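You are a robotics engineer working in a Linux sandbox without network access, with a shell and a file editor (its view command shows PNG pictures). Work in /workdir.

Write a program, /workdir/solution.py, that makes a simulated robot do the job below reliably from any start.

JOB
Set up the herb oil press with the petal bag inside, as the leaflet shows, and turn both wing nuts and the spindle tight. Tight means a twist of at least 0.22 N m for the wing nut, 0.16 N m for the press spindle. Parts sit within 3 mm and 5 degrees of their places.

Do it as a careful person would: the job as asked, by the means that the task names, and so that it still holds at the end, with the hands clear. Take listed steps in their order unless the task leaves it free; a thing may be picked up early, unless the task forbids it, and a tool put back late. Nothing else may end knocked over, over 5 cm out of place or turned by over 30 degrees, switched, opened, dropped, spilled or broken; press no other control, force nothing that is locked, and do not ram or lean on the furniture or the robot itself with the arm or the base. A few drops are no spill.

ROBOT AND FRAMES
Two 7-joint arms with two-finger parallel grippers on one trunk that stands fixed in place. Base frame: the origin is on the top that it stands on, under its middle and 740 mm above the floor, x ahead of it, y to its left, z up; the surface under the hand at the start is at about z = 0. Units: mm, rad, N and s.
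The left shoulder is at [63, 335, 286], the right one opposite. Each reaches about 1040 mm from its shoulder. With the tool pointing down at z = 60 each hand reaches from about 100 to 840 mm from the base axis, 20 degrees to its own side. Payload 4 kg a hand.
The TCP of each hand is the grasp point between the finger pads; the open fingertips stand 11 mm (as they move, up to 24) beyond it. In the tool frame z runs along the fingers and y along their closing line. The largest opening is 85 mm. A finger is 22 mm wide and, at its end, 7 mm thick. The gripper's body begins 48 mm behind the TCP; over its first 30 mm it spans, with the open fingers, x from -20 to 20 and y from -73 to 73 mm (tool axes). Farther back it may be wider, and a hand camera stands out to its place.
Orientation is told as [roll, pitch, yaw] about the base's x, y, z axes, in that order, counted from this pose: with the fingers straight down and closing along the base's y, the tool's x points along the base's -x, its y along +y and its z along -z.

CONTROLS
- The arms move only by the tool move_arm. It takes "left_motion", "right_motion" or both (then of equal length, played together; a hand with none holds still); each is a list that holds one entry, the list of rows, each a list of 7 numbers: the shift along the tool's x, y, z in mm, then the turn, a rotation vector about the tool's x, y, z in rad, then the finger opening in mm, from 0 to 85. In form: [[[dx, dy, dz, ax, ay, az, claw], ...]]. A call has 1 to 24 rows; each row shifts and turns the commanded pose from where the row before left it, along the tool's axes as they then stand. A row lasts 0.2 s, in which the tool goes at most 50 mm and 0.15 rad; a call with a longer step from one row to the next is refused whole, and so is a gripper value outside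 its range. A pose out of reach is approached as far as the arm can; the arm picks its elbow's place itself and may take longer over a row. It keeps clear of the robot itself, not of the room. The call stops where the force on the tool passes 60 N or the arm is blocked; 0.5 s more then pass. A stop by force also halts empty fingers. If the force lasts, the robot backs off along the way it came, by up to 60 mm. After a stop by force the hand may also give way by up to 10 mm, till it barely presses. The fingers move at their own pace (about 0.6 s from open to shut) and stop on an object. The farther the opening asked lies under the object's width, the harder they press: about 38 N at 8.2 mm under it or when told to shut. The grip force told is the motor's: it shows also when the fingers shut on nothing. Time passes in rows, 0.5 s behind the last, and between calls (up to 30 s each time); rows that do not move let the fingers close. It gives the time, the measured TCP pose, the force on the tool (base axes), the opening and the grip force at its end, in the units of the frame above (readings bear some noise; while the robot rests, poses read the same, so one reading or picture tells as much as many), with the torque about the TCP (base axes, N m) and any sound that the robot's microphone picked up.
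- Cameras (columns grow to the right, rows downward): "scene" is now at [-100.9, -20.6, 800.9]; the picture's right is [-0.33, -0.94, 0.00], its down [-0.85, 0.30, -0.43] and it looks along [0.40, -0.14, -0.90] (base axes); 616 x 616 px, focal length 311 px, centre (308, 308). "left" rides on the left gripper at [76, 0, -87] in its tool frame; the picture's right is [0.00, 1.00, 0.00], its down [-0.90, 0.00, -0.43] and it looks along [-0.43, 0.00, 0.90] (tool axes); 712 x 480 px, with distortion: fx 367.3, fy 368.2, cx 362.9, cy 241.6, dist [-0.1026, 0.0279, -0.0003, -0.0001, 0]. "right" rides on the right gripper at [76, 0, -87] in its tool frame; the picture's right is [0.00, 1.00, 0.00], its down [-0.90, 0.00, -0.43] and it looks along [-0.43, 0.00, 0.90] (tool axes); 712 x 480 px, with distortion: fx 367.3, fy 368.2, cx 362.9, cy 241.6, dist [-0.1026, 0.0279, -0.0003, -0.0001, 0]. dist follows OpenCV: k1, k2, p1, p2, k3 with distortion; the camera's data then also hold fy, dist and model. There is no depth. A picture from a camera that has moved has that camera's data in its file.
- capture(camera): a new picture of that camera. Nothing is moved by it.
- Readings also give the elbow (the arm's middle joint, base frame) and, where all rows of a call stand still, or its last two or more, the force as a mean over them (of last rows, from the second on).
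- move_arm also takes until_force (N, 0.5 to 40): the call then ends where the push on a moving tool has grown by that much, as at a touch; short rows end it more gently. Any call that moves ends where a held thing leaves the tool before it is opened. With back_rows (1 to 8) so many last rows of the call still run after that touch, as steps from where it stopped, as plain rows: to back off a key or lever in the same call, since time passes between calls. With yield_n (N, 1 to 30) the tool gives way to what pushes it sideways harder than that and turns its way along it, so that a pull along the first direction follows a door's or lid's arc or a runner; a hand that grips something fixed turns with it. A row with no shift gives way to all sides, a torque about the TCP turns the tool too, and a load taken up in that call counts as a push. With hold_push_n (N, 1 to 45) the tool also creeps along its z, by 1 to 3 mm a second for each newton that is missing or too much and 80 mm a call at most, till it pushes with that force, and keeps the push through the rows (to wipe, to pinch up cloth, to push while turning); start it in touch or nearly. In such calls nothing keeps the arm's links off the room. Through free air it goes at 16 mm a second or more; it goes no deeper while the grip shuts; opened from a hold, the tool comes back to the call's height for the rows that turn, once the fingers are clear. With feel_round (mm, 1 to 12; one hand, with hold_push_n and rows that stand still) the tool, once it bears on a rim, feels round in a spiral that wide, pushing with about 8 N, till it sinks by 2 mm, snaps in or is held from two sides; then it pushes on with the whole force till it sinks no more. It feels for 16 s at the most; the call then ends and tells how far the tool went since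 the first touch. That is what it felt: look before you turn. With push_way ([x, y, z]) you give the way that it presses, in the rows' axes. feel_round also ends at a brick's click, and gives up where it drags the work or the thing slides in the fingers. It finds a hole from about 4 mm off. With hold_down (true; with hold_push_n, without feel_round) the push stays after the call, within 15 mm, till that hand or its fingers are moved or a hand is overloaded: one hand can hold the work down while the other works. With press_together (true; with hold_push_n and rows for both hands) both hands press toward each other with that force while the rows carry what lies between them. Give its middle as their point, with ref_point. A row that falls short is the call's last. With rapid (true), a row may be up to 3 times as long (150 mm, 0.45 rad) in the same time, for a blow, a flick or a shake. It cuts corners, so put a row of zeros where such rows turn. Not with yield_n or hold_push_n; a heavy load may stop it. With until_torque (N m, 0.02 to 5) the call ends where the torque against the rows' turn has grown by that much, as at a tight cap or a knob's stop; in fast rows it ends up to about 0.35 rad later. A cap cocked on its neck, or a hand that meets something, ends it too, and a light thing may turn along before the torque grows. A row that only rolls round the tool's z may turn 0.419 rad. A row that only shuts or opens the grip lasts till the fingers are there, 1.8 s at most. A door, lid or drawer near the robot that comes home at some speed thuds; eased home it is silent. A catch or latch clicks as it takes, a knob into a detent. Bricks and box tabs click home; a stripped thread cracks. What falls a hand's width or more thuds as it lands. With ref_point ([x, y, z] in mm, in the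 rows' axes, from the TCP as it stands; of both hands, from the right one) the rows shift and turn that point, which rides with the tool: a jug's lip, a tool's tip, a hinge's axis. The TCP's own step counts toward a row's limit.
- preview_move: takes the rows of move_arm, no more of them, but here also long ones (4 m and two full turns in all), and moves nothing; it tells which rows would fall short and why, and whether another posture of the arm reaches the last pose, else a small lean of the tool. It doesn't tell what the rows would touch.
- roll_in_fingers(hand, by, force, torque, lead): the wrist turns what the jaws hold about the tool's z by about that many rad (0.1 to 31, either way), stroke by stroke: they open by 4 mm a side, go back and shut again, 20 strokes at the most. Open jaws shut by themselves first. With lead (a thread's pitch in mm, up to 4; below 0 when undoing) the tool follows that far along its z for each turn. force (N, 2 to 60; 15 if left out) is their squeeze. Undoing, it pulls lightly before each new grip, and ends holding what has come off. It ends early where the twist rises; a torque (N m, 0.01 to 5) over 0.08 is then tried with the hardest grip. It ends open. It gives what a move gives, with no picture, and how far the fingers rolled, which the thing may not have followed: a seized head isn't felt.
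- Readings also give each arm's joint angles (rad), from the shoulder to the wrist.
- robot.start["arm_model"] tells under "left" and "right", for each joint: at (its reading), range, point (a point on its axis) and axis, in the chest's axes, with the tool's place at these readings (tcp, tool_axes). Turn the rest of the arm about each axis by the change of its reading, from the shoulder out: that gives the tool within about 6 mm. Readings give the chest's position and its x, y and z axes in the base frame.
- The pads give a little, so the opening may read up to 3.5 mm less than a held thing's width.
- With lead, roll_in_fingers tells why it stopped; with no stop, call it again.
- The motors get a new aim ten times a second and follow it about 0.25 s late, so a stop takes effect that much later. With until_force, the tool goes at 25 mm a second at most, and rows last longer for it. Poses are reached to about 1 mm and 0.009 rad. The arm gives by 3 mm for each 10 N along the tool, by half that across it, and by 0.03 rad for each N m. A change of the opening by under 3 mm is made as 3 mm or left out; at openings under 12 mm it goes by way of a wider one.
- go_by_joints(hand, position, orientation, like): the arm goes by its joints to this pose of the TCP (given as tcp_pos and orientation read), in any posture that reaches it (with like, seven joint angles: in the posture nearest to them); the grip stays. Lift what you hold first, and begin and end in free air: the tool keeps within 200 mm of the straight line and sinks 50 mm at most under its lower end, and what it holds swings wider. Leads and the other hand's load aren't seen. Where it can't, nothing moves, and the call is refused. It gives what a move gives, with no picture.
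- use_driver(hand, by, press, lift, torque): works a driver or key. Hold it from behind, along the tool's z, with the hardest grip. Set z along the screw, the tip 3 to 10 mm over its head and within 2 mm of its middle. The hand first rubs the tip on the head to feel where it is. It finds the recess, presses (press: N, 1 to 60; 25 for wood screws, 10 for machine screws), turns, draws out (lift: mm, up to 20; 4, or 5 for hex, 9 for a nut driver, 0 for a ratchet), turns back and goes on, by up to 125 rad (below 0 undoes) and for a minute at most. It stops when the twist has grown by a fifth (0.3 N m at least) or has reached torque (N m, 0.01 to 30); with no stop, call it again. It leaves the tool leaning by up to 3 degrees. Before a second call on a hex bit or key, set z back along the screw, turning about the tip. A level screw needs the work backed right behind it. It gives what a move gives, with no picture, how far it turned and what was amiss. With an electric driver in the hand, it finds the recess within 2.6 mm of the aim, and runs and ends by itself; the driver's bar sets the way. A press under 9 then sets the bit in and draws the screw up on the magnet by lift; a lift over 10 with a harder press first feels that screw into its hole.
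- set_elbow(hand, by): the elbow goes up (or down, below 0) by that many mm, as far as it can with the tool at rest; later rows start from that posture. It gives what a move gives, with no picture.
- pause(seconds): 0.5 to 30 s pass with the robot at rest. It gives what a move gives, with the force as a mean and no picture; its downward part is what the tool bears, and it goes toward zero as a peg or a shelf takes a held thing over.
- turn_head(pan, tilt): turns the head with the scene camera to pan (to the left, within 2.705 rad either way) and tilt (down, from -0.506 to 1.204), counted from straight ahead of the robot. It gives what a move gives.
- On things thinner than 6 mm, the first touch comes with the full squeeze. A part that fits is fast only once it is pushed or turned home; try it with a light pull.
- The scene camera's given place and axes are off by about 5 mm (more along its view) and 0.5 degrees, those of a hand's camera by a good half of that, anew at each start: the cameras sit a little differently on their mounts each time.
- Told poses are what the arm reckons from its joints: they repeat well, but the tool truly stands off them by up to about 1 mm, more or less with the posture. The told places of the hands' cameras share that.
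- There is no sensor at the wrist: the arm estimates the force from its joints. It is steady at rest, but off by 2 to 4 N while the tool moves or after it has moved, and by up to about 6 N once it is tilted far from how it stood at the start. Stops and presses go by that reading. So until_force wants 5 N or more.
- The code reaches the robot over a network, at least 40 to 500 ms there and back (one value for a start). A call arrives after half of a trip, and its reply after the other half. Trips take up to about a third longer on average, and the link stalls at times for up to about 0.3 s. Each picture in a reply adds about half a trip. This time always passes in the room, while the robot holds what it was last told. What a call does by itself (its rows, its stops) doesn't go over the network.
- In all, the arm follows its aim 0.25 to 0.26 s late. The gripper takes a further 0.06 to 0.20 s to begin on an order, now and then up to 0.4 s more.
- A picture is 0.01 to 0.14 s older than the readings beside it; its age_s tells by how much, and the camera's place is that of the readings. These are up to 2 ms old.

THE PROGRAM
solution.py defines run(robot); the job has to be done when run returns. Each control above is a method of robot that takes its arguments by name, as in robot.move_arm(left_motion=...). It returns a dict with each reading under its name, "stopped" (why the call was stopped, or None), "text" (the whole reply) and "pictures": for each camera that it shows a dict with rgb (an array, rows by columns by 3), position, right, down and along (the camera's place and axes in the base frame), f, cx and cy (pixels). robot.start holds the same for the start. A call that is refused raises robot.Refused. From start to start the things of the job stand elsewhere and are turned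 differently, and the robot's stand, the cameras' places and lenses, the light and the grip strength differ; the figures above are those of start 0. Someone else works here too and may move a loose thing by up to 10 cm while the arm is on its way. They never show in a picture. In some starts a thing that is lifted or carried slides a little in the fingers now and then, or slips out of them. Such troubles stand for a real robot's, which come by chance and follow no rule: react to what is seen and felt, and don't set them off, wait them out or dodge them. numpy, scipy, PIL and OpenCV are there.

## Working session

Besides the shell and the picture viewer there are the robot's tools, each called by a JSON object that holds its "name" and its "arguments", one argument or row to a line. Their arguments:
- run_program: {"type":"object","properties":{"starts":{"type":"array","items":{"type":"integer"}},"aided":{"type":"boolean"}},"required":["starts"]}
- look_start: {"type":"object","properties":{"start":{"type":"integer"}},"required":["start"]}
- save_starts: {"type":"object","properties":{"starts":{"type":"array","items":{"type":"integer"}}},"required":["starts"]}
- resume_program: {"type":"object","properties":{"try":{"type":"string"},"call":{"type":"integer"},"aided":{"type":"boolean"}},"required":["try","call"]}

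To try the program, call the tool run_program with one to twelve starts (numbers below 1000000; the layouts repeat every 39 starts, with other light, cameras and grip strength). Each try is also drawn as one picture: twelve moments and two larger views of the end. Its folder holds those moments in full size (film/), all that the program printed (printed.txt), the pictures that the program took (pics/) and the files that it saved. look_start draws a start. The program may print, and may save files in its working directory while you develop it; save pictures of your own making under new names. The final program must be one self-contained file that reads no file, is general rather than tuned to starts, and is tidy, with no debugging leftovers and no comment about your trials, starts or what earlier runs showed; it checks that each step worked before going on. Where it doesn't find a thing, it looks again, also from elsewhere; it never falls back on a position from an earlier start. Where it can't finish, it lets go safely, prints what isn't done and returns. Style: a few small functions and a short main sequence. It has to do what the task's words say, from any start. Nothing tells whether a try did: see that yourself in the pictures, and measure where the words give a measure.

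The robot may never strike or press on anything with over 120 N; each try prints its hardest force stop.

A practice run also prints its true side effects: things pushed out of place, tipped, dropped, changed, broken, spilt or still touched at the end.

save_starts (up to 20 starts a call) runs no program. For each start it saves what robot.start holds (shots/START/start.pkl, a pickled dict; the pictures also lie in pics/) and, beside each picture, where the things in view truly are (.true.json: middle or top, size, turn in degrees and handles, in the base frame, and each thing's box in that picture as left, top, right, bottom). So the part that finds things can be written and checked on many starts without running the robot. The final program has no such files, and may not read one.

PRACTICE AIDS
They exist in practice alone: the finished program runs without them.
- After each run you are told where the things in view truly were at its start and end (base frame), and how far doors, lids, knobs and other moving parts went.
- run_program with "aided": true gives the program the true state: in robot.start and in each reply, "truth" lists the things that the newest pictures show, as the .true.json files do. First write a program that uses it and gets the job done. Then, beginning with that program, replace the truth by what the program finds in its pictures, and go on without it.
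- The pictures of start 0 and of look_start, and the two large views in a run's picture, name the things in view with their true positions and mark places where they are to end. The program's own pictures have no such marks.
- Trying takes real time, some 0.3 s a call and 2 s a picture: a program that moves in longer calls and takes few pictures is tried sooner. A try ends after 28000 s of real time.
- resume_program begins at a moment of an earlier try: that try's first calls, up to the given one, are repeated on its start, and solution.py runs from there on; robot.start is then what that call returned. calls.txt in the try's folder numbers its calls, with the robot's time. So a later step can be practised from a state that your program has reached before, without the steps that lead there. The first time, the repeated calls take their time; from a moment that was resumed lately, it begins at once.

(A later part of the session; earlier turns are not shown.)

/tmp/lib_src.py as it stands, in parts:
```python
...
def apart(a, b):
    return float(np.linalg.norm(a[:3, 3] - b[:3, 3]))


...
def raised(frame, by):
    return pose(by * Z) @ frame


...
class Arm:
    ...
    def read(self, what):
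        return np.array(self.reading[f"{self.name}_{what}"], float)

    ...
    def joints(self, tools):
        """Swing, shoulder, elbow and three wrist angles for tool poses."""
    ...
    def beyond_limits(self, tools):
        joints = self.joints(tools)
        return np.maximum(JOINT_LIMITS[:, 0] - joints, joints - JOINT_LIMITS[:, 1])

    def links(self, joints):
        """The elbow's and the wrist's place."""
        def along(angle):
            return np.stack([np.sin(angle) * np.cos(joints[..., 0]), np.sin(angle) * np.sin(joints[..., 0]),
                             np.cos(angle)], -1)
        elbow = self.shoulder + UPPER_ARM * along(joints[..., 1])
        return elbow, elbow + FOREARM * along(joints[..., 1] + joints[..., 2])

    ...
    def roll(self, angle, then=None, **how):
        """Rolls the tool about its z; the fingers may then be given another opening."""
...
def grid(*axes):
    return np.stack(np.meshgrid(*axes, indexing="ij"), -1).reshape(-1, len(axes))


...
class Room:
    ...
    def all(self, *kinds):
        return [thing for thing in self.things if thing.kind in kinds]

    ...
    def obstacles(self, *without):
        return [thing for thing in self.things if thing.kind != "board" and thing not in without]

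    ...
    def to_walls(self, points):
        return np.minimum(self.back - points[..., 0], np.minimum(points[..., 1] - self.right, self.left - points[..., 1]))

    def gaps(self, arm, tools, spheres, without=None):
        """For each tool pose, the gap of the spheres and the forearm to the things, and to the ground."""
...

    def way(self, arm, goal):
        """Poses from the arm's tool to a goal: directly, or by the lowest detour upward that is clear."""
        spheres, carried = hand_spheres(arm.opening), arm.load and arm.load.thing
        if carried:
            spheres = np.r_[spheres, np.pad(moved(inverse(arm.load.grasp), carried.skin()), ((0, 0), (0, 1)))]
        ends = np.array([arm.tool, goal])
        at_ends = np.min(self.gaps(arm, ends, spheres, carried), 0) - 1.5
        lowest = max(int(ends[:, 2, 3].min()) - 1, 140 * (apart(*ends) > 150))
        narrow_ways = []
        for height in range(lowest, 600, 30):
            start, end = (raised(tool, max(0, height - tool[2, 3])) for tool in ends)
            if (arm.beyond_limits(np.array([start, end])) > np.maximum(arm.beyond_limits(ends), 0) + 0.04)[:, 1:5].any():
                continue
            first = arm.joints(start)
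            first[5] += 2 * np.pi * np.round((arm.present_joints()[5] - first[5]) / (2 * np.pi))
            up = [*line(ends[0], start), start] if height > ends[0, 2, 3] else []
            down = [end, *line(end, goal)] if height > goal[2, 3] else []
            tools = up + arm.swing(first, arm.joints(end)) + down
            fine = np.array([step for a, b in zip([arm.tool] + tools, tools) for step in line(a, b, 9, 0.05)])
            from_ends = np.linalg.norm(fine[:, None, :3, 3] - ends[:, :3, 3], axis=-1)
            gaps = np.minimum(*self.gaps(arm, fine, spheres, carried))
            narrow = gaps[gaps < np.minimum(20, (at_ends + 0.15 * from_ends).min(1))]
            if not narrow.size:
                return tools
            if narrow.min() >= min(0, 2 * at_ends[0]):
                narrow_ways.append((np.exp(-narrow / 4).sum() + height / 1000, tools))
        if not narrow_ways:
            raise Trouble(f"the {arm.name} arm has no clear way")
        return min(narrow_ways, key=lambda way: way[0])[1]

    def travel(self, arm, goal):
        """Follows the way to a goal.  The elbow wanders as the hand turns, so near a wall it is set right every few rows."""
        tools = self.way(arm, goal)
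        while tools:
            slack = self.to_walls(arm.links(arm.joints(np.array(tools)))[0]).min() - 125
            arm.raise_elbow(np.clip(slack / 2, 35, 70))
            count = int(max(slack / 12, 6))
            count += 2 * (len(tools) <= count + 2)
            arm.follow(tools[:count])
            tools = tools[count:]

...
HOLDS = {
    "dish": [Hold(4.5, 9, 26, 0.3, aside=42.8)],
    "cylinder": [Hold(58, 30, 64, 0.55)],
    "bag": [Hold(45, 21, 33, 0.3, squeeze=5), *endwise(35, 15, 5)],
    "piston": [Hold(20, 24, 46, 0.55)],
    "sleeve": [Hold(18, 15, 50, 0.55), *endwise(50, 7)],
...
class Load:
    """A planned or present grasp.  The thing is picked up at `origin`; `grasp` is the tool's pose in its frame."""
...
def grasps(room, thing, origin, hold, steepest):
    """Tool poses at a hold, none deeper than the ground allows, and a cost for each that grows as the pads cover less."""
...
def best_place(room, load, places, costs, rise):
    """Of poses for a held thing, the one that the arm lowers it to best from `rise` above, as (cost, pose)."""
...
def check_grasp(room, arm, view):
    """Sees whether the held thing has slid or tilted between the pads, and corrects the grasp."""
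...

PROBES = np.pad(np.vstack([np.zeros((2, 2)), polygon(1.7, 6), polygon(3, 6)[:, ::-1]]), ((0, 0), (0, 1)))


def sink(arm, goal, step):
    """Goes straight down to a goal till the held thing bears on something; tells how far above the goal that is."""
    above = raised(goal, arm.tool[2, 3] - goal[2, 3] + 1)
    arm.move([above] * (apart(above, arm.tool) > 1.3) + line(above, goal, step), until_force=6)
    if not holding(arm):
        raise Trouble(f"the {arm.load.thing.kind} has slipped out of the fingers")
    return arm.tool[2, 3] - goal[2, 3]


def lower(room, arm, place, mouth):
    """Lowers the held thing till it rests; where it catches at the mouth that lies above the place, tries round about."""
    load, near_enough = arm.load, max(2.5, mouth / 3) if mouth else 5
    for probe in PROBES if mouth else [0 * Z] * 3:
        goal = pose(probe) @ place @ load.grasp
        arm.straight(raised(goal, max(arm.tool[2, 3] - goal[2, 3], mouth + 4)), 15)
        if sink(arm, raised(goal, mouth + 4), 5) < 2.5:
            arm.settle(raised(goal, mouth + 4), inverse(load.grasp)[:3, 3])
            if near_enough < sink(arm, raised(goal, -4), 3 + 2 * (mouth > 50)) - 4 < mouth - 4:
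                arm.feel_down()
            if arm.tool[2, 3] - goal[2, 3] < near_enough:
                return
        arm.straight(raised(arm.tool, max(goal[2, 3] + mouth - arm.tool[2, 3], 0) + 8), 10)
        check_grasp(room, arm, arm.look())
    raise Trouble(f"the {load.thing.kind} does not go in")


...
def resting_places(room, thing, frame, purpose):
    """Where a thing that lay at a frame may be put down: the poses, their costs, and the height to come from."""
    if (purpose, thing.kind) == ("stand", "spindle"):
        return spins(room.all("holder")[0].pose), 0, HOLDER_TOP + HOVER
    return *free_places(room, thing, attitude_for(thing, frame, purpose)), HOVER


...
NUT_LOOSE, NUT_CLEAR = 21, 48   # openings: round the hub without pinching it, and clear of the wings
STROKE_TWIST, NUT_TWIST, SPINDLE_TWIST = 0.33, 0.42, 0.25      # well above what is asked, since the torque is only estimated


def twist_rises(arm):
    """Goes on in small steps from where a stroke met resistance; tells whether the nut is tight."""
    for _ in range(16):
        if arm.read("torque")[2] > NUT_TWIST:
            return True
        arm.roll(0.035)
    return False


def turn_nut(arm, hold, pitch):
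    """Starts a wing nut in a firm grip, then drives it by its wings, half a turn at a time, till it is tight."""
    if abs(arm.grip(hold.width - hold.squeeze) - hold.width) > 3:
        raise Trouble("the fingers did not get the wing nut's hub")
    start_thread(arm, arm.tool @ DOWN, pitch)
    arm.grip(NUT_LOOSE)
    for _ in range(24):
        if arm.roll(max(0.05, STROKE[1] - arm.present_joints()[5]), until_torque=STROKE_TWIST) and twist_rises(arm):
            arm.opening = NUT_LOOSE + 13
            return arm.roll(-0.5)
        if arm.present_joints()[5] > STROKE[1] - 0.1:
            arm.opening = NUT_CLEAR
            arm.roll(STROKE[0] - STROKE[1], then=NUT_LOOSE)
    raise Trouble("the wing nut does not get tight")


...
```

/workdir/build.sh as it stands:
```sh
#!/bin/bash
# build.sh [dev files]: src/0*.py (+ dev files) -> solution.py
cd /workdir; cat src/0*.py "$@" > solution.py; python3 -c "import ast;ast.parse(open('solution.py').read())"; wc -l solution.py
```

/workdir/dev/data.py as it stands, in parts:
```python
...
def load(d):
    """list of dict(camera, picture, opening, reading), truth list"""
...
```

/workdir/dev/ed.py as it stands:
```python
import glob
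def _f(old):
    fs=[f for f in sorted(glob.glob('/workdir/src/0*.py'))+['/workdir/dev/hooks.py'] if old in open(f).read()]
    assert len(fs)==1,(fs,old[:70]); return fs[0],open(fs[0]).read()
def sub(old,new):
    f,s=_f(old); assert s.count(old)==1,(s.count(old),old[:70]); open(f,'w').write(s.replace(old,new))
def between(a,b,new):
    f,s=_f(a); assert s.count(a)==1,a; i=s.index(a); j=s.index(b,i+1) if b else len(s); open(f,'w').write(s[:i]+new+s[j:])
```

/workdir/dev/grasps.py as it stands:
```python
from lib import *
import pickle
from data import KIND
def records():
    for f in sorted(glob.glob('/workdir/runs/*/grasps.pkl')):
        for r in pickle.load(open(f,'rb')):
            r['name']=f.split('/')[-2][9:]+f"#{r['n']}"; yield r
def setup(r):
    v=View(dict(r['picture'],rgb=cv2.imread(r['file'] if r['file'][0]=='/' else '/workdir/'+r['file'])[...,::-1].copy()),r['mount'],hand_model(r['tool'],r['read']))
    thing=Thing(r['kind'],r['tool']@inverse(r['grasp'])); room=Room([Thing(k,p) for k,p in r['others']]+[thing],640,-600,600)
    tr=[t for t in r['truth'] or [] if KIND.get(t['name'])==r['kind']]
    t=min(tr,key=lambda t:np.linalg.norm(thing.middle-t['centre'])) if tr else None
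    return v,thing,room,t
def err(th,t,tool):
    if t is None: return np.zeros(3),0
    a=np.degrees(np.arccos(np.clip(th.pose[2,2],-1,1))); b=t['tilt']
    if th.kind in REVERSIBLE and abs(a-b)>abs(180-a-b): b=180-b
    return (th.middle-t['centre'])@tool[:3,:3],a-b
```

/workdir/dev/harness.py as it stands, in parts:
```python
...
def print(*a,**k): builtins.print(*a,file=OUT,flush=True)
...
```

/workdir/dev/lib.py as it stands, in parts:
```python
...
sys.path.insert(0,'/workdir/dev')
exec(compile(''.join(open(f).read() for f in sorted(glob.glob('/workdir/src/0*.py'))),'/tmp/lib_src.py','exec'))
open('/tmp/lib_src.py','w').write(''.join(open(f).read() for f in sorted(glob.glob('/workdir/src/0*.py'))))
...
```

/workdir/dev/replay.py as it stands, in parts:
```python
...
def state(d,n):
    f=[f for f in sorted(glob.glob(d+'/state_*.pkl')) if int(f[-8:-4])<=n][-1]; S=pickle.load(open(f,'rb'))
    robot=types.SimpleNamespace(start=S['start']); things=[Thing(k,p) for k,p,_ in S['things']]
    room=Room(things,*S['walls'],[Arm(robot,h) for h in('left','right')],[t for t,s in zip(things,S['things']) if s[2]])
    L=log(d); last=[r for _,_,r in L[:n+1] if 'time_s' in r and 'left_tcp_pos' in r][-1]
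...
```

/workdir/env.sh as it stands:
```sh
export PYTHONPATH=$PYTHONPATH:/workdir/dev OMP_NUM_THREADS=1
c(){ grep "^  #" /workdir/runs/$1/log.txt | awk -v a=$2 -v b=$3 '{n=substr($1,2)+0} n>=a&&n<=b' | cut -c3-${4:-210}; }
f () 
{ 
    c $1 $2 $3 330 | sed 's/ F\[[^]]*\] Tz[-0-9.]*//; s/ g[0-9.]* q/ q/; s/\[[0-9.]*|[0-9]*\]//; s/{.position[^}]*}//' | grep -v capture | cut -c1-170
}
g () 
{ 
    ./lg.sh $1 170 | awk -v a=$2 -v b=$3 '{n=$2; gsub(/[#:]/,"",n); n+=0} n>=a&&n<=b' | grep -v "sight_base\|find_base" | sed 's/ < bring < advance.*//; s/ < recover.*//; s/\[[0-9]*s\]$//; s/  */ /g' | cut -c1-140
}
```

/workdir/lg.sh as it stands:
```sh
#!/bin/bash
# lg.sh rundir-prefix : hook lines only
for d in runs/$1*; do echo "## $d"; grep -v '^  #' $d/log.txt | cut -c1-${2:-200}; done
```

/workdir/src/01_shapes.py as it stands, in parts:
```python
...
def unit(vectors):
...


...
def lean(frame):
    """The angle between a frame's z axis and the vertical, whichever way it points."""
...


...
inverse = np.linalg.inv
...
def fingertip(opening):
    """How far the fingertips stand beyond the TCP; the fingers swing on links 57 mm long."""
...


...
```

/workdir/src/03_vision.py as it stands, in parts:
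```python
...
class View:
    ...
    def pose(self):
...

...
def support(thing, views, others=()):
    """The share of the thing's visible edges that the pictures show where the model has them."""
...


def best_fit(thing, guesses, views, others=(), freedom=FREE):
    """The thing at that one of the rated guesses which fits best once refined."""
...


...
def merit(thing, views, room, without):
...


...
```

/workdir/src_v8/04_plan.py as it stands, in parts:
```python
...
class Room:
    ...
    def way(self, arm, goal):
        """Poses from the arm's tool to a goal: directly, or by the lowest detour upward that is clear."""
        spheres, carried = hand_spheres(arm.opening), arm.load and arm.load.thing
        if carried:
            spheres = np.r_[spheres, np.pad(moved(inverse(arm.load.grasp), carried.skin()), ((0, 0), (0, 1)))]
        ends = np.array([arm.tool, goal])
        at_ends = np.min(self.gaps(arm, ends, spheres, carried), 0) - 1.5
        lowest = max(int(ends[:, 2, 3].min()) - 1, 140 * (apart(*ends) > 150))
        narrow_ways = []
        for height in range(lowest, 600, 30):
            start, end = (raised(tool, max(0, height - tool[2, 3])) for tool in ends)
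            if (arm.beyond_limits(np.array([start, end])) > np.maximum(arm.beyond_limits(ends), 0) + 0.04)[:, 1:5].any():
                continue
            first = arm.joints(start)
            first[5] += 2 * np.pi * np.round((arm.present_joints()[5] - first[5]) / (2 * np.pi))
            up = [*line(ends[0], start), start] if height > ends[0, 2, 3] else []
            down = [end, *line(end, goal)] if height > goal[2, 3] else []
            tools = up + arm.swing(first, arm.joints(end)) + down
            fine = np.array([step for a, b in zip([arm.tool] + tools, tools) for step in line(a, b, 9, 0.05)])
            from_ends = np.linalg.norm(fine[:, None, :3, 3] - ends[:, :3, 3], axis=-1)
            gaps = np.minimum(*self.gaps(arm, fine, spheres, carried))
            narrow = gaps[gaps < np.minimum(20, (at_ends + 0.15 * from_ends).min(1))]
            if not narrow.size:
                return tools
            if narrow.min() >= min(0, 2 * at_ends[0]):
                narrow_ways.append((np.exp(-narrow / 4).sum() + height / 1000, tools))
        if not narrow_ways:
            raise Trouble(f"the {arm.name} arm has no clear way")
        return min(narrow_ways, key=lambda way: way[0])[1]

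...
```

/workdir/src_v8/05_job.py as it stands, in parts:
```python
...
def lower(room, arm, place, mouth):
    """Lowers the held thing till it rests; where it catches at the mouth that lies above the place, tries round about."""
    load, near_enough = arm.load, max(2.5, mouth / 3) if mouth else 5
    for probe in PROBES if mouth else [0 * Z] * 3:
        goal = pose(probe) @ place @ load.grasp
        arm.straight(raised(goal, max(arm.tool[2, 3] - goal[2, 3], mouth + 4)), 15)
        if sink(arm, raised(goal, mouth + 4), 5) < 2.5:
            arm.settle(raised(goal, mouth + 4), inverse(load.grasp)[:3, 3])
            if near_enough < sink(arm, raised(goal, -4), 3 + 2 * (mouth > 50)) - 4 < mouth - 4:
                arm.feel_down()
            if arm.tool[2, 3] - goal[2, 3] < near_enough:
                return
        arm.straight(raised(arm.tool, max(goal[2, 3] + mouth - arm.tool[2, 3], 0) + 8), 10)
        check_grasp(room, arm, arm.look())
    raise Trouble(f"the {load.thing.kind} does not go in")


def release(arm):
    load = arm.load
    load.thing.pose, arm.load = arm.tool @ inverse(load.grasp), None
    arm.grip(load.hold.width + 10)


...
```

```bash
cd /workdir && . ./env.sh && cat > /tmp/t33.py <<'EOF'
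from grasps import *
last=None
R=[r for r in records() if r['kind']=='spindle' and r['width']==45 and r['read']>40]
for i,r in enumerate(R):
    tool=r['tool']
    if lean(tool)<0.3 or lean(tool@inverse(r['grasp']))>0.05 or (r['by']=='lower' and i%4): continue
    view,thing,room,t=setup(r); others=room.obstacles(thing); h=unit(tool[:3,2]*(1,1,0))
    across=tool[:3,1]; freedom=np.array([(*across,0,0,0),(*tool[:3,0],0,0,0),(*tool[:3,2],0,0,0),(0,0,0,*across)])
    pads=tool@pose((fingertip(r['opening'])-10)*Z)
    kept=best_fit(thing,[(0,thing.pose)],[view],others,freedom[:1]); o=''
    G=[(0,pads@pose(turn=a*Y)@inverse(pads)@kept.pose) for a in np.radians([-12,-8,-4,0,4,8,12])]
    for f in (kept,best_fit(thing,[(0,kept.pose)],[view],others,freedom[:3]),best_fit(thing,[(0,kept.pose)],[view],others,freedom),best_fit(thing,G,[view],others,freedom)):
        o+=f" | {merit(f,[view],room,thing):.0f} t{-np.degrees(f.pose[:3,2]@h):.0f} tip{(f.pose[:3,3]-thing.pose[:3,3])@h:.1f}"
    c=(t['centre']-thing.middle)@h; s=42*np.sin(np.radians(t['tilt']))
    print(r['name'],r['by'][:3],f"L{np.degrees(lean(tool)):.0f} cam{'up' if tool[2,0]>0 else 'low'} true t{t['tilt']} c{c:.1f} tip{c+s:.1f}/{c-s:.1f}",o)
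EOF
python3 /tmp/t33.py
```

```text
46#403 set L67 camlow true t2 c-1.0 tip0.4/-2.5  | 107 t-0 tip0.0 | 106 t-0 tip-1.3 | 122 t5 tip0.7 | 126 t5 tip0.8
50#677 set L60 camlow true t1 c0.9 tip1.7/0.2  | 135 t-0 tip0.0 | 138 t-0 tip-4.3 | 141 t-2 tip-6.7 | 141 t-2 tip-6.7
56#590 set L30 camlow true t1 c1.0 tip1.7/0.2  | 60 t-0 tip-0.0 | 92 t-0 tip-1.3 | 78 t2 tip2.8 | 94 t0 tip0.3
65#1134 set L45 camup true t2 c-0.3 tip1.2/-1.7  | 58 t-0 tip-0.0 | 79 t-0 tip-1.3 | 75 t7 tip7.6 | 91 t-2 tip-4.0
65#1156 low L45 camup true t1 c2.0 tip2.8/1.3  | 80 t-2 tip0.0 | 82 t-2 tip-0.4 | 80 t-1 tip0.0 | 82 t-2 tip-0.4
65#1167 set L47 camup true t1 c1.5 tip2.2/0.7  | 88 t-0 tip0.0 | 89 t-0 tip-0.7 | 85 t1 tip0.3 | 85 t1 tip0.3
69#595 set L37 camlow true t2 c-1.2 tip0.3/-2.7  | 83 t-0 tip-0.0 | 108 t-0 tip-6.8 | 116 t3 tip0.2 | 116 t3 tip0.2
72#532 set L68 camlow true t1 c-2.3 tip-1.6/-3.0  | 104 t-0 tip-0.0 | 102 t-0 tip-2.5 | 101 t2 tip-1.6 | 111 t5 tip-3.6
72#538 set L60 camlow true t7 c1.0 tip6.1/-4.2  | 84 t0 tip0.0 | 97 t0 tip-5.3 | 105 t-2 tip-5.5 | 105 t-2 tip-5.5
72#551 low L60 camlow true t8 c1.2 tip7.0/-4.7  | 120 t-0 tip0.0 | 115 t-0 tip-5.6 | 115 t-2 tip-5.9 | 119 t-2 tip-5.8
72#578 low L60 camlow true t9 c0.5 tip7.1/-6.0  | 103 t0 tip-0.0 | 123 t0 tip-5.5 | 103 t-4 tip-6.7 | 106 t-5 tip-6.8
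72#603 low L60 camlow true t11 c-0.5 tip7.5/-8.5  | 98 t-0 tip0.0 | 125 t-0 tip-5.3 | 106 t-4 tip-6.4 | 111 t-5 tip-6.6
72#630 low L60 camlow true t14 c-1.8 tip8.3/-12.0  | 99 t-0 tip0.0 | 105 t-0 tip-7.4 | 110 t-11 tip-10.5 | 110 t-11 tip-10.5
72#633 set L60 camlow true t14 c-1.2 tip8.9/-11.4  | 89 t0 tip0.0 | 108 t0 tip-6.4 | 106 t-12 tip-10.2 | 111 t-14 tip-11.8
72#652 low L60 camlow true t18 c-2.2 tip10.8/-15.2  | 62 t-0 tip0.0 | 97 t-0 tip-8.0 | 112 t-15 tip-13.8 | 115 t-17 tip-15.6
104#656 set L45 camup true t2 c-0.6 tip0.9/-2.0  | 73 t0 tip-0.0 | 78 t0 tip0.1 | 82 t8 tip10.7 | 84 t10 tip13.3
111#506 set L60 camlow true t1 c-1.5 tip-0.7/-2.2  | 97 t0 tip0.0 | 115 t0 tip-5.2 | 129 t-1 tip-6.2 | 129 t-1 tip-6.2
39#402 set L60 camlow true t1 c0.0 tip0.8/-0.7  | 130 t0 tip-0.0 | 133 t0 tip-4.1 | 138 t-3 tip-9.6 | 151 t-2 tip-5.9
40#632 set L60 camlow true t2 c0.6 tip2.0/-0.9  | 158 t-0 tip-0.0 | 149 t-0 tip-2.8 | 148 t-0 tip-3.0 | 148 t-0 tip-3.0
41#455 set L23 camup true t2 c1.5 tip3.0/0.0  | 71 t0 tip-0.0 | 86 t0 tip1.2 | 86 t-4 tip-5.4 | 86 t-4 tip-5.4
41#461 low L23 camup true t2 c1.6 tip3.1/0.1  | 74 t0 tip0.0 | 91 t0 tip1.3 | 86 t-4 tip-4.6 | 87 t-4 tip-4.8
41#486 low L23 camup true t1 c0.4 tip1.2/-0.3  | 77 t-0 tip-0.0 | 88 t-0 tip0.9 | 83 t-4 tip-4.3 | 90 t-4 tip-4.3
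42#491 set L30 camlow true t1 c-1.7 tip-1.0/-2.5  | 66 t-0 tip-0.0 | 114 t-0 tip-2.5 | 116 t-0 tip-2.5 | 116 t-0 tip-2.5
44#518 set L45 camup true t1 c0.2 tip0.9/-0.5  | 93 t-0 tip0.0 | 81 t-0 tip-0.7 | 79 t9 tip12.4 | 86 t-10 tip-12.2
45#527 set L45 camlow true t0 c0.5 tip0.5/0.5  | 125 t0 tip-0.0 | 112 t0 tip-6.8 | 131 t1 tip-4.1 | 132 t4 tip-4.0
86#550 set L45 camup true t3 c-1.2 tip1.0/-3.4  | 82 t-0 tip-0.0 | 93 t-0 tip-1.1 | 90 t-1 tip-2.6 | 98 t19 tip25.4
86#570 low L45 camup true t4 c-0.2 tip2.8/-3.1  | 92 t-0 tip-0.0 | 89 t-0 tip-0.1 | 92 t1 tip0.8 | 94 t0 tip0.7
86#598 low L45 camup true t5 c-1.7 tip2.0/-5.4  | 87 t0 tip0.0 | 91 t0 tip-0.2 | 95 t0 tip0.3 | 95 t0 tip0.2
86#626 low L45 camup true t8 c-2.7 tip3.2/-8.5  | 90 t-0 tip0.0 | 91 t-0 tip-0.1 | 90 t0 tip0.9 | 93 t0 tip0.7
86#650 set L45 camup true t9 c-4.2 tip2.4/-10.8  | 70 t0 tip0.0 | 97 t0 tip-1.0 | 94 t1 tip-0.5 | 97 t20 tip25.0
86#675 low L45 camup true t9 c-3.6 tip3.0/-10.2  | 89 t0 tip-0.0 | 92 t0 tip-0.3 | 84 t-1 tip-1.7 | 87 t19 tip25.4
86#700 low L45 camup true t11 c-4.9 tip3.2/-12.9  | 89 t-0 tip-0.0 | 79 t-0 tip-0.6 | 75 t0 tip0.1 | 88 t19 tip25.9
98#605 set L53 camlow true t1 c0.3 tip1.1/-0.4  | 72 t0 tip-0.0 | 131 t0 tip-3.4 | 153 t3 tip-2.0 | 157 t-6 tip-12.4
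```

```bash
cd /workdir && . ./env.sh && for r in 41 104 45 111; do grep -h "^lower" runs/032_start$r/log.txt | awk '$4>9' | cut -c1-150; done; g 032_start41 440 500 | cut -c1-110 | head -14; f 032_start41 456 458;  g 032_start104 645 700 | cut -c1-110 | head -12; f 032_start104 657 658; g 032_start104 160 235 | cut -c1-110 | head -16
```

```text
lower #496 calls 41 off [-0.5 -1.6  0. ] F[1.9 0.5 0. ] [ 357. -389.   50.] err[-0.  -0.6 -1.3] t0/1 [1s]
lower #315 calls 42 off [ 0.  -0.7  1. ] F[-1.3  0.3 -1.5] [ 237. -118.   87.] err[-0.6 -0.5  0.6] t1/1 [1s]
lower #588 calls 40 off [ 0.1 -1.   0. ] F[ 0.9 -0.4 -0.4] [237.  21. 144.] err[-0.7 -0.6  0.6] t0/0 [1s]
lower #250 calls 11 off [ 1.5  0.2 -1.7] F[-1.   0.  -0.7] [ 239. -218.   85.] err[ 1.1  0.  -1.3] t0/0 [0s]
lower #436 calls 12 off [ 0.6 -0.8  1.2] F[ 1.  -0.2  3.2] [238. -78. 144.] err[0.2 0.3 0.9] t0/0 [0s]
pick #452 op 45.5 [ 359. -294. 67.] err[-1. 1.2 1. ] t69/67 
check_grasp #455 [ 359. -387. 107.] err[-0.4 -1.5 -0.9] t0/2 sup 0.71 
check_grasp #461 [ 358. -387. 86.] err[-0.5 -1.5 -1.2] t0/2 sup 0.72 
check_grasp #467 [ 358. -387. 85.] err[-0.2 -1.5 -1.8] t0/2 sup 0.73 
check_grasp #473 [ 359. -387. 86.] err[ 0.4 -1.1 -0.8] t0/1 sup 0.70 
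check_grasp #479 [ 358. -386. 86.] err[-0.2 -0.8 -0.8] t0/1 sup 0.70 
check_grasp #486 [ 357. -386. 85.] err[ 0.3 -0.5 -1.6] t0/1 sup 0.73 
check_grasp #492 [ 357. -388. 86.] err[ 0.5 -1.1 -1. ] t0/1 sup 0.69 
lower #496 calls 41 off [-0.5 -1.6 0. ] F[1.9 0.5 0. ] [ 357. -389. 50.] err[-0. -0.6 -1.3] t0/1 
next_move #498 spindle fit 2 right w45/61 tilt 0>0 to [ 237. -148. 120.] 
#456 t984.5 r 1  p[356.2,-391.2,149.6] o[-0.002,0.398,-1.843] op35.0/45.5 q[-0.9,0.4,-0.4,2.2,-0.3,0.8,2.1]   
#457 t986.6 r 6 {'until_force': 6} p[356.7,-390.6,124.9] o[-0.002,0.398,-1.843] op35.0/45.5 q[-0.9,0.4,-0.4,2.2,-0.3,0.7,2.1]   
#458 t987.6 r 1  p[356.7,-391.6,125.0] o[-0.002,0.398,-1.834] op35.0/45.5 q[-0.9,0.4,-0.4,2.2,-0.3,0.7,2.1]   
inspect #645 spindle [ 480. -448. 16.] err[-0.2 -0.6 -0.3] t73/75 moved 0.7 sup 0.71 
next_move #645 spindle stand 14 right w45/61 tilt 28>45 to [ 357. -287. 10.] 
pick #653 op 45.1 [ 479. -448. 60.] err[-0.1 -1. -0.1] t73/75 
check_grasp #656 [ 356. -287. 109.] err[-0.6 0.2 -0.5] t0/2 sup 0.77 
lower #660 calls 4 off [0.2 0.3 0.9] F[ 0.3 -2.7 1.1] [ 357. -287. 51.] err[-0.6 0.8 -0.1] t0/2 
next_move #662 spindle fit 2 right w45/61 tilt 0>0 to [238. -48. 120.] 
inspect #668 spindle [ 358. -288. 50.] err[-0.8 1.1 -1.5] t0/0 moved 1.7 sup 0.80 
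next_move #668 spindle fit 2 right w45/61 tilt 0>0 to [238. -48. 120.] 
pick #676 op 45.4 [ 358. -288. 95.] err[-0.4 -0.5 -1.4] t0/1 
check_grasp #678 [238. -48. 196.] err[-0.6 0.3 -1.1] t0/0 sup 0.73 
lower #684 calls 6 off [ 0.6 -1.3 0.5] F[ 0.6 -0.9 2.9] [238. -49. 162.] err[ 0.3 0.2 -1.3] t0/0 
confirm #688 [239. -48. 161.] err[ 1.1 0.9 -0.9] t0/0 local [0.6 1.3 0. ] 
#657 t1088.4 r 1  p[362.2,-294.5,151.5] o[0.002,0.787,-0.93] op35.0/45.1 q[-0.7,0.8,-0.6,1.8,-0.2,1.3,2.4]   
#658 t1090.2 r 6 {'until_force': 6} p[362.1,-294.6,124.7] o[0.0,0.789,-0.939] op35.0/45.1 q[-0.7,0.8,-0.6,1.8,-0.1,1.2,2.4]   
look_again #200 cro[ 338 -447 21] pis[339 210 31] bag[450 272 21] nut[ 275 -332 19] nut[ 408 -369 18] spi[ 439
next_move #200 bag fit 4 left w45/61 tilt 0>0 to [238. -48. 68.] 
inspect #207 bag [449. 273. 18.] err[-1.5 0.1 -0.4] t0/0 moved 3.3 sup 0.57 
next_move #207 bag fit 4 left w45/61 tilt 0>0 to [238. -48. 68.] 
pick #215 op 44.5 [448. 274. 62.] err[-1.6 0.5 -0.3] t0/0 
check_grasp #218 [238. -47. 128.] err[-0.3 1.2 -0.2] t0/0 sup 0.63 
lower #222 calls 4 off [ 0.8 0. -4.4] F[2. 0.7 0.1] [237. -47. 82.] err[-0.2 1.5 -0.3] t0/0 
confirm #225 [236. -48. 39.] err[-1.6 1.1 -0.5] t0/0 local [ 0.5 -0.1 0. ] 
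carry_out #225 ==== bag done t=366.1 real=400 
next_move #225 piston fit 3 left w20/36 tilt 0>0 to [237. -47. 57.] 
inspect #231 piston [339. 209. 31.] err[-1.4 0.1 -1. ] t0/0 moved 0.8 sup 0.83 
next_move #231 piston fit 2 left w20/36 tilt 0>0 to [237. -47. 57.] 
```

```bash
cd /workdir && . ./env.sh && cat > /tmp/e4.py <<'EOF'
from ed import *
between('PROBES = np.pad(','def sink(arm, goal, step):','''def probes(tool):
    """Offsets at which a mouth is sought.  They reach farther along the pads' faces, most of all in a slanted grasp."""
    lattice = grid(np.arange(-4, 5), np.arange(-2, 3)) @ [(1.7, 0), (0.85, 1.5)]
    nearest = np.argsort(np.linalg.norm(lattice / (3 if lean(tool) > 0.2 else 1.4, 1), axis=1))
    across = unit(tool[:3, 1] * (1, 1, 0))
    return lattice[[nearest[0], *nearest[:15]]] @ [np.cross(across, Z), across]


''')
sub("for probe in PROBES if mouth else [0 * Z] * 3:","for probe in probes(place @ load.grasp) if mouth else [0 * Z] * 3:")
between('def twist_rises(arm):','def turn_nut(','''def twist_rises(arm):
    """Goes on in small steps from where a stroke met resistance; tells whether the nut is tight.

    The twist is the mean of two estimates: the rise of the arm's torque, and how hard the wings press the fingers apart.
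    """
    torques = []
    for _ in range(20):
        torques.append(arm.read("torque")[2])
        if (torques[-1] - min(torques) + WING_LEVER * arm.read("grasp_force")) / 2 > NUT_TWIST:
            return True
        arm.roll(0.035)
    return False


''')
sub('''STROKE_TWIST, NUT_TWIST, SPINDLE_TWIST = 0.33, 0.42, 0.25 ''','''WING_LEVER = 0.043              # m: the twist on a wing nut for each newton with which it presses the fingers apart
STROKE_TWIST, NUT_TWIST, SPINDLE_TWIST = 0.33, 0.42, 0.25 ''')
EOF
python3 /tmp/e4.py; cat > /tmp/t34.py <<'EOF'
from replay import *
d='/workdir/runs/032_start40'; room,step=state(d,170); arm=room.arms[0]; r=[r for r in pickle.load(open(d+'/grasps.pkl','rb')) if r['n']==175][0]
bag=room.all('bag')[0]; arm.load=Load(arm,bag,HOLDS['bag'][0],r['origin'],r['grasp'],45.6); arm.opening=40; bag.pose=r['origin']
cost,place=best_place(room,arm.load,*resting_places(room,bag,r['origin'],'stand')); goal=raised(place@r['grasp'],30); print(cost,place[:3,3],goal[:3,3],arm.joints(arm.tool),arm.joints(goal),room.back,room.left)
src=open('/tmp/lib_src.py').read(); import textwrap,lib
w=textwrap.dedent(src[src.index('    def way('):src.index('    def travel(')]).replace("            continue\n","            print(height,'limits',arm.beyond_limits(np.array([start,end])).max(1)); continue\n").replace("        if not narrow.size:","        i=gaps.argmin(); print(height,at_ends,len(narrow),gaps.min().round(1),i,len(fine),fine[i][:3,3],np.array(self.gaps(arm,fine[i:i+1],spheres,carried)).T,self.to_walls(arm.links(arm.joints(fine[i]))[0]))\n        if not narrow.size:")
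exec(w,lib.__dict__)
try: lib.way(room,arm,goal)
except Exception as e: print(e)
EOF
python3 /tmp/t34.py | cut -c1-170; f 032_start40 169 174; grep -n "grasp_force" runs/032_start40/solution.py | head -3
```

```text
13.212589561216625 [360.    80.    -0.01] [360.    65.84  59.87] [-0.13  0.66  1.76 -0.01  1.   -0.01] [-1.06  1.2   1.16  0.44  1.75 -2.78] 638.0 590.0
140 [13.69 23.5 ] 46 -33.9 30 71 [410.18 187.53 129.25] [[-33.87  84.7 ]] 323.5979763547137
170 [13.69 23.5 ] 44 -24.6 29 78 [414.24 201.57 159.84] [[-24.63 115.42]] 334.65620852315334
200 [13.69 23.5 ] 41 -17.3 33 84 [416.01 207.25 190.15] [[-17.32 150.57]] 346.18450150385286
230 limits [-0.52  0.09]
260 limits [-0.43  0.14]
290 limits [-0.34  0.2 ]
320 limits [-0.25  0.27]
350 limits [-0.16  0.33]
380 limits [-0.07  0.4 ]
410 limits [0.03 0.47]
440 limits [0.13 0.54]
470 limits [0.24 0.62]
500 limits [0.37 0.7 ]
530 limits [0.52 0.78]
560 limits [0.83 0.79]
590 limits [0.85 0.78]
the left arm has no clear way
#169 t330.4 l 1  p[433.7,285.3,39.2] o[0.002,-0.29,3.032] op40.0/45.6 q[0.1,0.7,-0.0,1.8,0.0,0.9,-0.0]   
#170 t331.9 l 4  p[433.8,285.7,84.2] o[0.002,-0.288,3.032] op40.0/45.6 q[0.1,0.7,-0.0,1.8,0.0,1.0,-0.0]   
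#171 t334.5 l 9  p[433.0,285.3,206.4] o[0.002,-0.29,3.032] op40.0/45.6 q[0.1,0.5,-0.0,1.6,0.0,1.3,-0.0]   
#172 t335.7 l 1  p[433.2,285.2,207.4] o[0.002,-0.288,3.032] op40.0/45.6 q[0.1,0.5,-0.0,1.6,0.0,1.3,-0.0]   
#173 t339.1 l 12  p[373.5,116.1,255.8] o[0.075,-0.452,-2.112] op40.0/45.6 q[0.3,0.2,0.0,1.9,-0.5,1.2,-1.0]   
#174 t341.4 l 8  p[362.7,91.9,66.1] o[-0.002,-0.536,-1.835] op40.0/45.6 q[0.2,0.6,-0.1,2.2,-1.0,0.6,-0.7]   
```

```bash
cd /workdir && . ./env.sh && cat > /tmp/e5.py <<'EOF'
from ed import *
between('''        narrow_ways = []
        for height in range(lowest, 600, 30):''','''            first = arm.joints(start)''','''        narrow_ways, tops = [], ends.copy()
        for height in range(lowest, 600, 30):
            higher = np.array([raised(tool, max(0, height - tool[2, 3])) for tool in ends])
            in_range = (arm.beyond_limits(higher) < np.maximum(arm.beyond_limits(ends), 0) + 0.04)[:, 1:5].all(1)
            start, end = tops = np.where(in_range[:, None, None], higher, tops)
''')
sub('''if height > ends[0, 2, 3] else []''','''if start[2, 3] > ends[0, 2, 3] else []''')
sub('''if height > goal[2, 3] else []''','''if end[2, 3] > goal[2, 3] else []''')
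EOF
python3 /tmp/e5.py; python3 /tmp/t34.py | cut -c1-130 | tail -12;  g 032_start44 218 240 | cut -c1-120; f 032_start44 230 232; g 032_start98 290 345 | cut -c1-120;  f 032_start98 304 306; g 032_start42 322 380 | cut -c1-120; f 032_start42 333 336
```

```text
260 [13.69 23.5 ] 30 -6.5 37 89 [419.45 211.73 230.94] [[ -6.49 191.38]] 359.4231586249584
290 [13.69 23.5 ] 28 -0.9 43 94 [420.04 207.06 249.02] [[ -0.85 209.4 ]] 362.2784450875663
320 [13.69 23.5 ] 26 4.8 48 99 [421.97 206.32 268.32] [[  4.77 228.69]] 364.70321039270596
350 [13.69 23.5 ] 17 10.5 49 99 [423.1  200.73 284.39] [[ 10.48 244.7 ]] 366.80848148019805
380 [13.69 23.5 ] 9 15.2 2 104 [433.8  285.7  109.55] [[15.19 69.76]] 285.2980223505361
410 [13.69 23.5 ] 10 15.2 2 109 [433.8  285.7  108.64] [[15.19 68.84]] 285.3663363447394
440 [13.69 23.5 ] 10 15.2 2 109 [433.8  285.7  108.64] [[15.19 68.84]] 285.3663363447394
470 [13.69 23.5 ] 10 15.2 2 109 [433.8  285.7  108.64] [[15.19 68.84]] 285.3663363447394
500 [13.69 23.5 ] 10 15.2 2 109 [433.8  285.7  108.64] [[15.19 68.84]] 285.3663363447394
530 [13.69 23.5 ] 10 15.2 2 109 [433.8  285.7  108.64] [[15.19 68.84]] 285.3663363447394
560 [13.69 23.5 ] 10 15.2 2 109 [433.8  285.7  108.64] [[15.19 68.84]] 285.3663363447394
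590 [13.69 23.5 ] 10 15.2 2 109 [433.8  285.7  108.64] [[15.19 68.84]] 285.3663363447394
lower #218 calls 6 off [ 0.7 -0.1 -0.7] F[ 0.5 0.7 -0.9] [ 237. -148. 117.] err[-0.9 0.1 -0.7] t0/1 
confirm #221 [ 236. -148. 118.] err[-1.1 0.4 -0. ] t0/0 local [ 0. -0.6 0. ] 
carry_out #221 ==== crossbar done t=386.8 real=494 
next_move #221 nut stand 24 right w41.5/57.5 tilt 28>60 to [ 450. -336. 0.] 
inspect #225 nut [ 331. -452. 19.] err[-1.4 0.5 0.5] t89/90 moved 1.0 sup 0.86 
next_move #225 nut stand 24 right w41.5/57.5 tilt 29>60 to [ 450. -336. 0.] 
TROUBLE #232: the fingers did not get the nut @ pick
#230 t405.4 r 6 {'until_force': 8} p[326.8,-463.5,33.7] o[0.072,-0.546,1.119] op57.5/58.0 q[-0.7,0.7,0.3,2.2,-0.9,0.9,-0.2]   
#231 t406.2 r 1  p[327.3,-463.3,33.6] o[0.077,-0.554,1.119] op57.5/58.0 q[-0.7,0.7,0.3,2.2,-0.9,0.9,-0.2]   
#232 t407.5 r 1  p[328.4,-465.4,36.1] o[0.068,-0.552,1.123] op31.5/31.5 q[-0.7,0.7,0.3,2.2,-0.9,0.9,-0.2]   
lower #292 calls 5 off [-0.9 1.3 0.3] F[-0.3 0.1 -1.6] [ 238. -147. 118.] err[0.8 0.8 0.2] t0/0 
confirm #295 [ 239. -149. 118.] err[ 0.6 -1. 0.2] t0/0 local [ 0.5 -0.4 0. ] 
carry_out #295 ==== crossbar done t=619.4 real=704 
next_move #295 nut stand 26 right w41.5/57.5 tilt 39>52 to [330. 52. 9.] 
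inspect #300 nut [ 393. -449. 18.] err[ 0.9 -1. 0.4] t93/90 moved 0.3 sup 0.90 
next_move #300 nut stand 26 right w41.5/57.5 tilt 33>60 to [330. 52. 9.] 
TROUBLE #306: the fingers did not get the nut @ pick
look_again #343 nut[ 393 -449 18] nut[ 324 -392 19] spi[ 317 -312 21] 
next_move #343 nut stand 27 right w41.5/57.5 tilt 38>52 to [330. 52. 9.] 
#304 t655.1 r 6 {'until_force': 8} p[403.2,-455.8,35.2] o[0.007,-0.531,2.585] op57.5/57.2 q[-0.4,0.9,-0.0,1.6,-0.0,1.2,-0.1]   
#305 t656.3 r 1  p[403.7,-455.4,36.0] o[-0.002,-0.534,2.579] op57.5/57.2 q[-0.4,0.9,-0.0,1.6,-0.1,1.2,-0.1]   
#306 t658.0 r 1  p[405.2,-456.1,38.4] o[0.002,-0.529,2.58] op31.5/31.7 q[-0.4,0.9,-0.0,1.6,-0.1,1.2,-0.1]   
inspect #327 nut [ 452. -446. 9.] err[-0.3 0.3 0.1] t88/90 moved 2.3 sup 0.79 
next_move #327 nut stand 24 right w41.5/57.5 tilt 43>45 to [ 360. -146. 0.] 
TROUBLE #335: the right arm did not get through: stopped in row 3 (right hand): the held thing left the tool; the comman
#333 t731.5 r 1  p[452.0,-430.3,26.5] o[-0.021,0.731,1.541] op57.5/58.1 q[0.8,1.1,0.9,2.0,-0.1,0.5,-1.8]   
#334 t732.9 r 1  p[451.6,-430.3,29.8] o[-0.035,0.735,1.535] op31.5/33.9 q[0.9,1.1,0.9,2.0,-0.1,0.5,-1.8]   
#335 t734.2 r 4  p[451.2,-430.2,54.3] o[-0.026,0.731,1.543] op31.5/30.8 q[0.9,1.0,0.9,2.0,-0.0,0.5,-1.8] stopped in row 3 (right hand): the held thing left the tool; the 
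#336 t735.6 l 1  p[461.5,333.4,450.6] o[-0.002,-0.002,3.136] op38.4/38.5 q[-0.2,0.2,-0.3,1.1,0.1,1.8,-0.1]   
```

```bash
cd /workdir && . ./env.sh && python3 - <<'EOF'
import glob,re
for d in sorted(glob.glob('runs/032*')):
    o=[];last=None
    for l in open(d+'/log.txt'):
        if l.startswith('next_move'): last=l.split()
        elif last and last[2] in('nut','sleeve') and last[3]!='fit' and (l.startswith('pick') or (l.startswith('TROUBLE') and 'pick' in l)):
            o.append(f"{last[2][0]}:{last[3][:2]}{last[4]} {last[6].split('/')[0]} {last[8]}{' FAIL' if l[0]=='T' else ''}")
    print(d[-3:],' | '.join(o))
EOF
```

```text
104 n:st25 w41.5 38>52 | n:sh31 w18 4>4 | n:sh32 w41.5 0>0 | n:st22 w41.5 45>45
111 n:sh29 w41.5 7>5 | n:st23 w41.5 45>45 | n:sh31 w41.5 12>11 | n:st22 w41.5 44>45
t39 n:st26 w41.5 37>52
t40 s:st26 w18 30>60 | n:st25 w41.5 46>45
t41 n:st27 w41.5 29>60
t42 n:sh31 w41.5 3>8 | n:st24 w41.5 43>45 FAIL | n:st27 w41.5 37>52
t44 n:st24 w41.5 29>60 FAIL | n:st24 w41.5 38>53 | n:sh30 w18 13>3 | n:st22 w41.5 30>60
t45 n:st24 w41.5 45>45 | n:sh31 w41.5 9>9 | n:st21 w41.5 44>45
t86 s:sh30 w18 9>7 | s:st22 w18 45>45 | n:sh32 w18 15>15 | n:st21 w41.5 42>45
t98 n:st26 w41.5 33>60 FAIL | n:st26 w41.5 45>45 | n:sh36 w41.5 4>7 | n:st22 w41.5 45>45
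```

```bash
cd /workdir && . ./env.sh && cat > /tmp/t35.py <<'EOF'
from grasps import *
import types
o=[]
for r in list(records())[int(sys.argv[1])::2]:
    if r['kind']!='bag' and not (r['file'].startswith('runs/032') and r['by']!='lower'): continue
    if r['read']<r['opening']-4: continue
    view,thing,room,t=setup(r); e0=err(thing,t,pose())
    arm=types.SimpleNamespace(tool=r['tool'],opening=0,read=lambda w:r['read'],load=Load(None,thing,None,None,r['grasp'],r['opening'])); tag='k'
    try: check_grasp(room,arm,view)
    except Trouble: tag='T'
    if tag=='k' and arm.load.grasp is not r['grasp']: tag='S'
    e=err(thing,t,pose())
    if tag!='k' or abs(e[1])>5 or np.hypot(*e[0][:2])>2.2: print(r['name'],r['kind'][:3],r['by'][:3],tag,f'xy{np.hypot(*e0[0][:2]):.1f} z{e0[0][2]:.0f} t{e0[1]:.0f} > xy{np.hypot(*e[0][:2]):.1f} z{e[0][2]:.0f} t{e[1]:.0f}',f'{support(thing,[view],room.obstacles(thing)):.2f}')
EOF
(python3 /tmp/t35.py 0 > /tmp/o1.txt & python3 /tmp/t35.py 1 > /tmp/o2.txt; wait); cat /tmp/o1.txt /tmp/o2.txt | sort -k2,2 -k1,1 | awk '{printf "%s%s",$0,(NR%2?"  ||  ":"\n")}'
```

```text
104#145 bag put S xy2.1 z2 t-14 > xy0.5 z0 t-14 0.72  ||  40#293 bag set S xy0.6 z2 t-4 > xy1.3 z-0 t-4 0.58
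65#120 bag put k xy2.7 z2 t-14 > xy2.7 z2 t-14 0.69  ||  41#235 cro put S xy0.1 z4 t0 > xy0.6 z1 t0 0.90
86#289 cro put S xy1.7 z0 t-1 > xy0.5 z1 t-1 0.95  ||  39#68 dis put S xy2.0 z1 t0 > xy0.3 z0 t0 0.80
40#67 dis put S xy0.3 z-0 t0 > xy1.9 z-1 t0 0.75  ||  44#66 dis put S xy1.7 z-0 t0 > xy0.6 z-1 t0 0.69
45#67 dis put S xy1.7 z0 t0 > xy1.3 z-1 t0 0.66  ||  104#378 nut set S xy0.7 z1 t-1 > xy0.2 z-5 t-1 0.83
104#486 nut set k xy3.1 z-3 t21 > xy3.1 z-3 t21 0.12  ||  104#528 nut set S xy0.7 z1 t0 > xy1.8 z-0 t0 0.83
111#281 nut set S xy1.1 z1 t0 > xy1.2 z-10 t0 0.75  ||  39#308 nut set S xy0.2 z1 t-1 > xy3.1 z-13 t-1 0.76
44#405 nut set k xy4.1 z1 t26 > xy4.1 z1 t26 0.21  ||  98#362 nut set S xy0.8 z1 t-1 > xy0.9 z-7 t-1 0.84
98#472 nut set S xy2.2 z0 t0 > xy0.6 z1 t0 0.80  ||  86#247 sle set S xy0.2 z1 t0 > xy1.1 z0 t0 0.95
42#491 spi set S xy1.7 z-1 t-1 > xy0.8 z-1 t-1 0.74  ||  86#650 spi set S xy4.3 z0 t-9 > xy3.4 z-1 t-9 0.88
98#605 spi set S xy0.8 z1 t-1 > xy3.8 z-1 t-1 0.81  ||  
```

```bash
cd /workdir && . ./env.sh && cat > /tmp/e6.py <<'EOF'
from ed import *
sub('''    load, near_enough = arm.load, max(2.5, mouth / 3) if mouth else 5
''','''    load = arm.load
    near_enough, beyond = (max(2.5, mouth / 3), 4) if mouth else (5, 15)
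''')
sub("sink(arm, raised(goal, -4), 3 + 2 * (mouth > 50)) - 4 < mouth - 4:","sink(arm, raised(goal, -beyond), 3 + 2 * (mouth > 50)) - beyond < mouth - 4:")
EOF
python3 /tmp/e6.py; ./build.sh dev/hooks.py; rm -rf src_v9; cp -r src src_v9
```

```text
1823 solution.py
```

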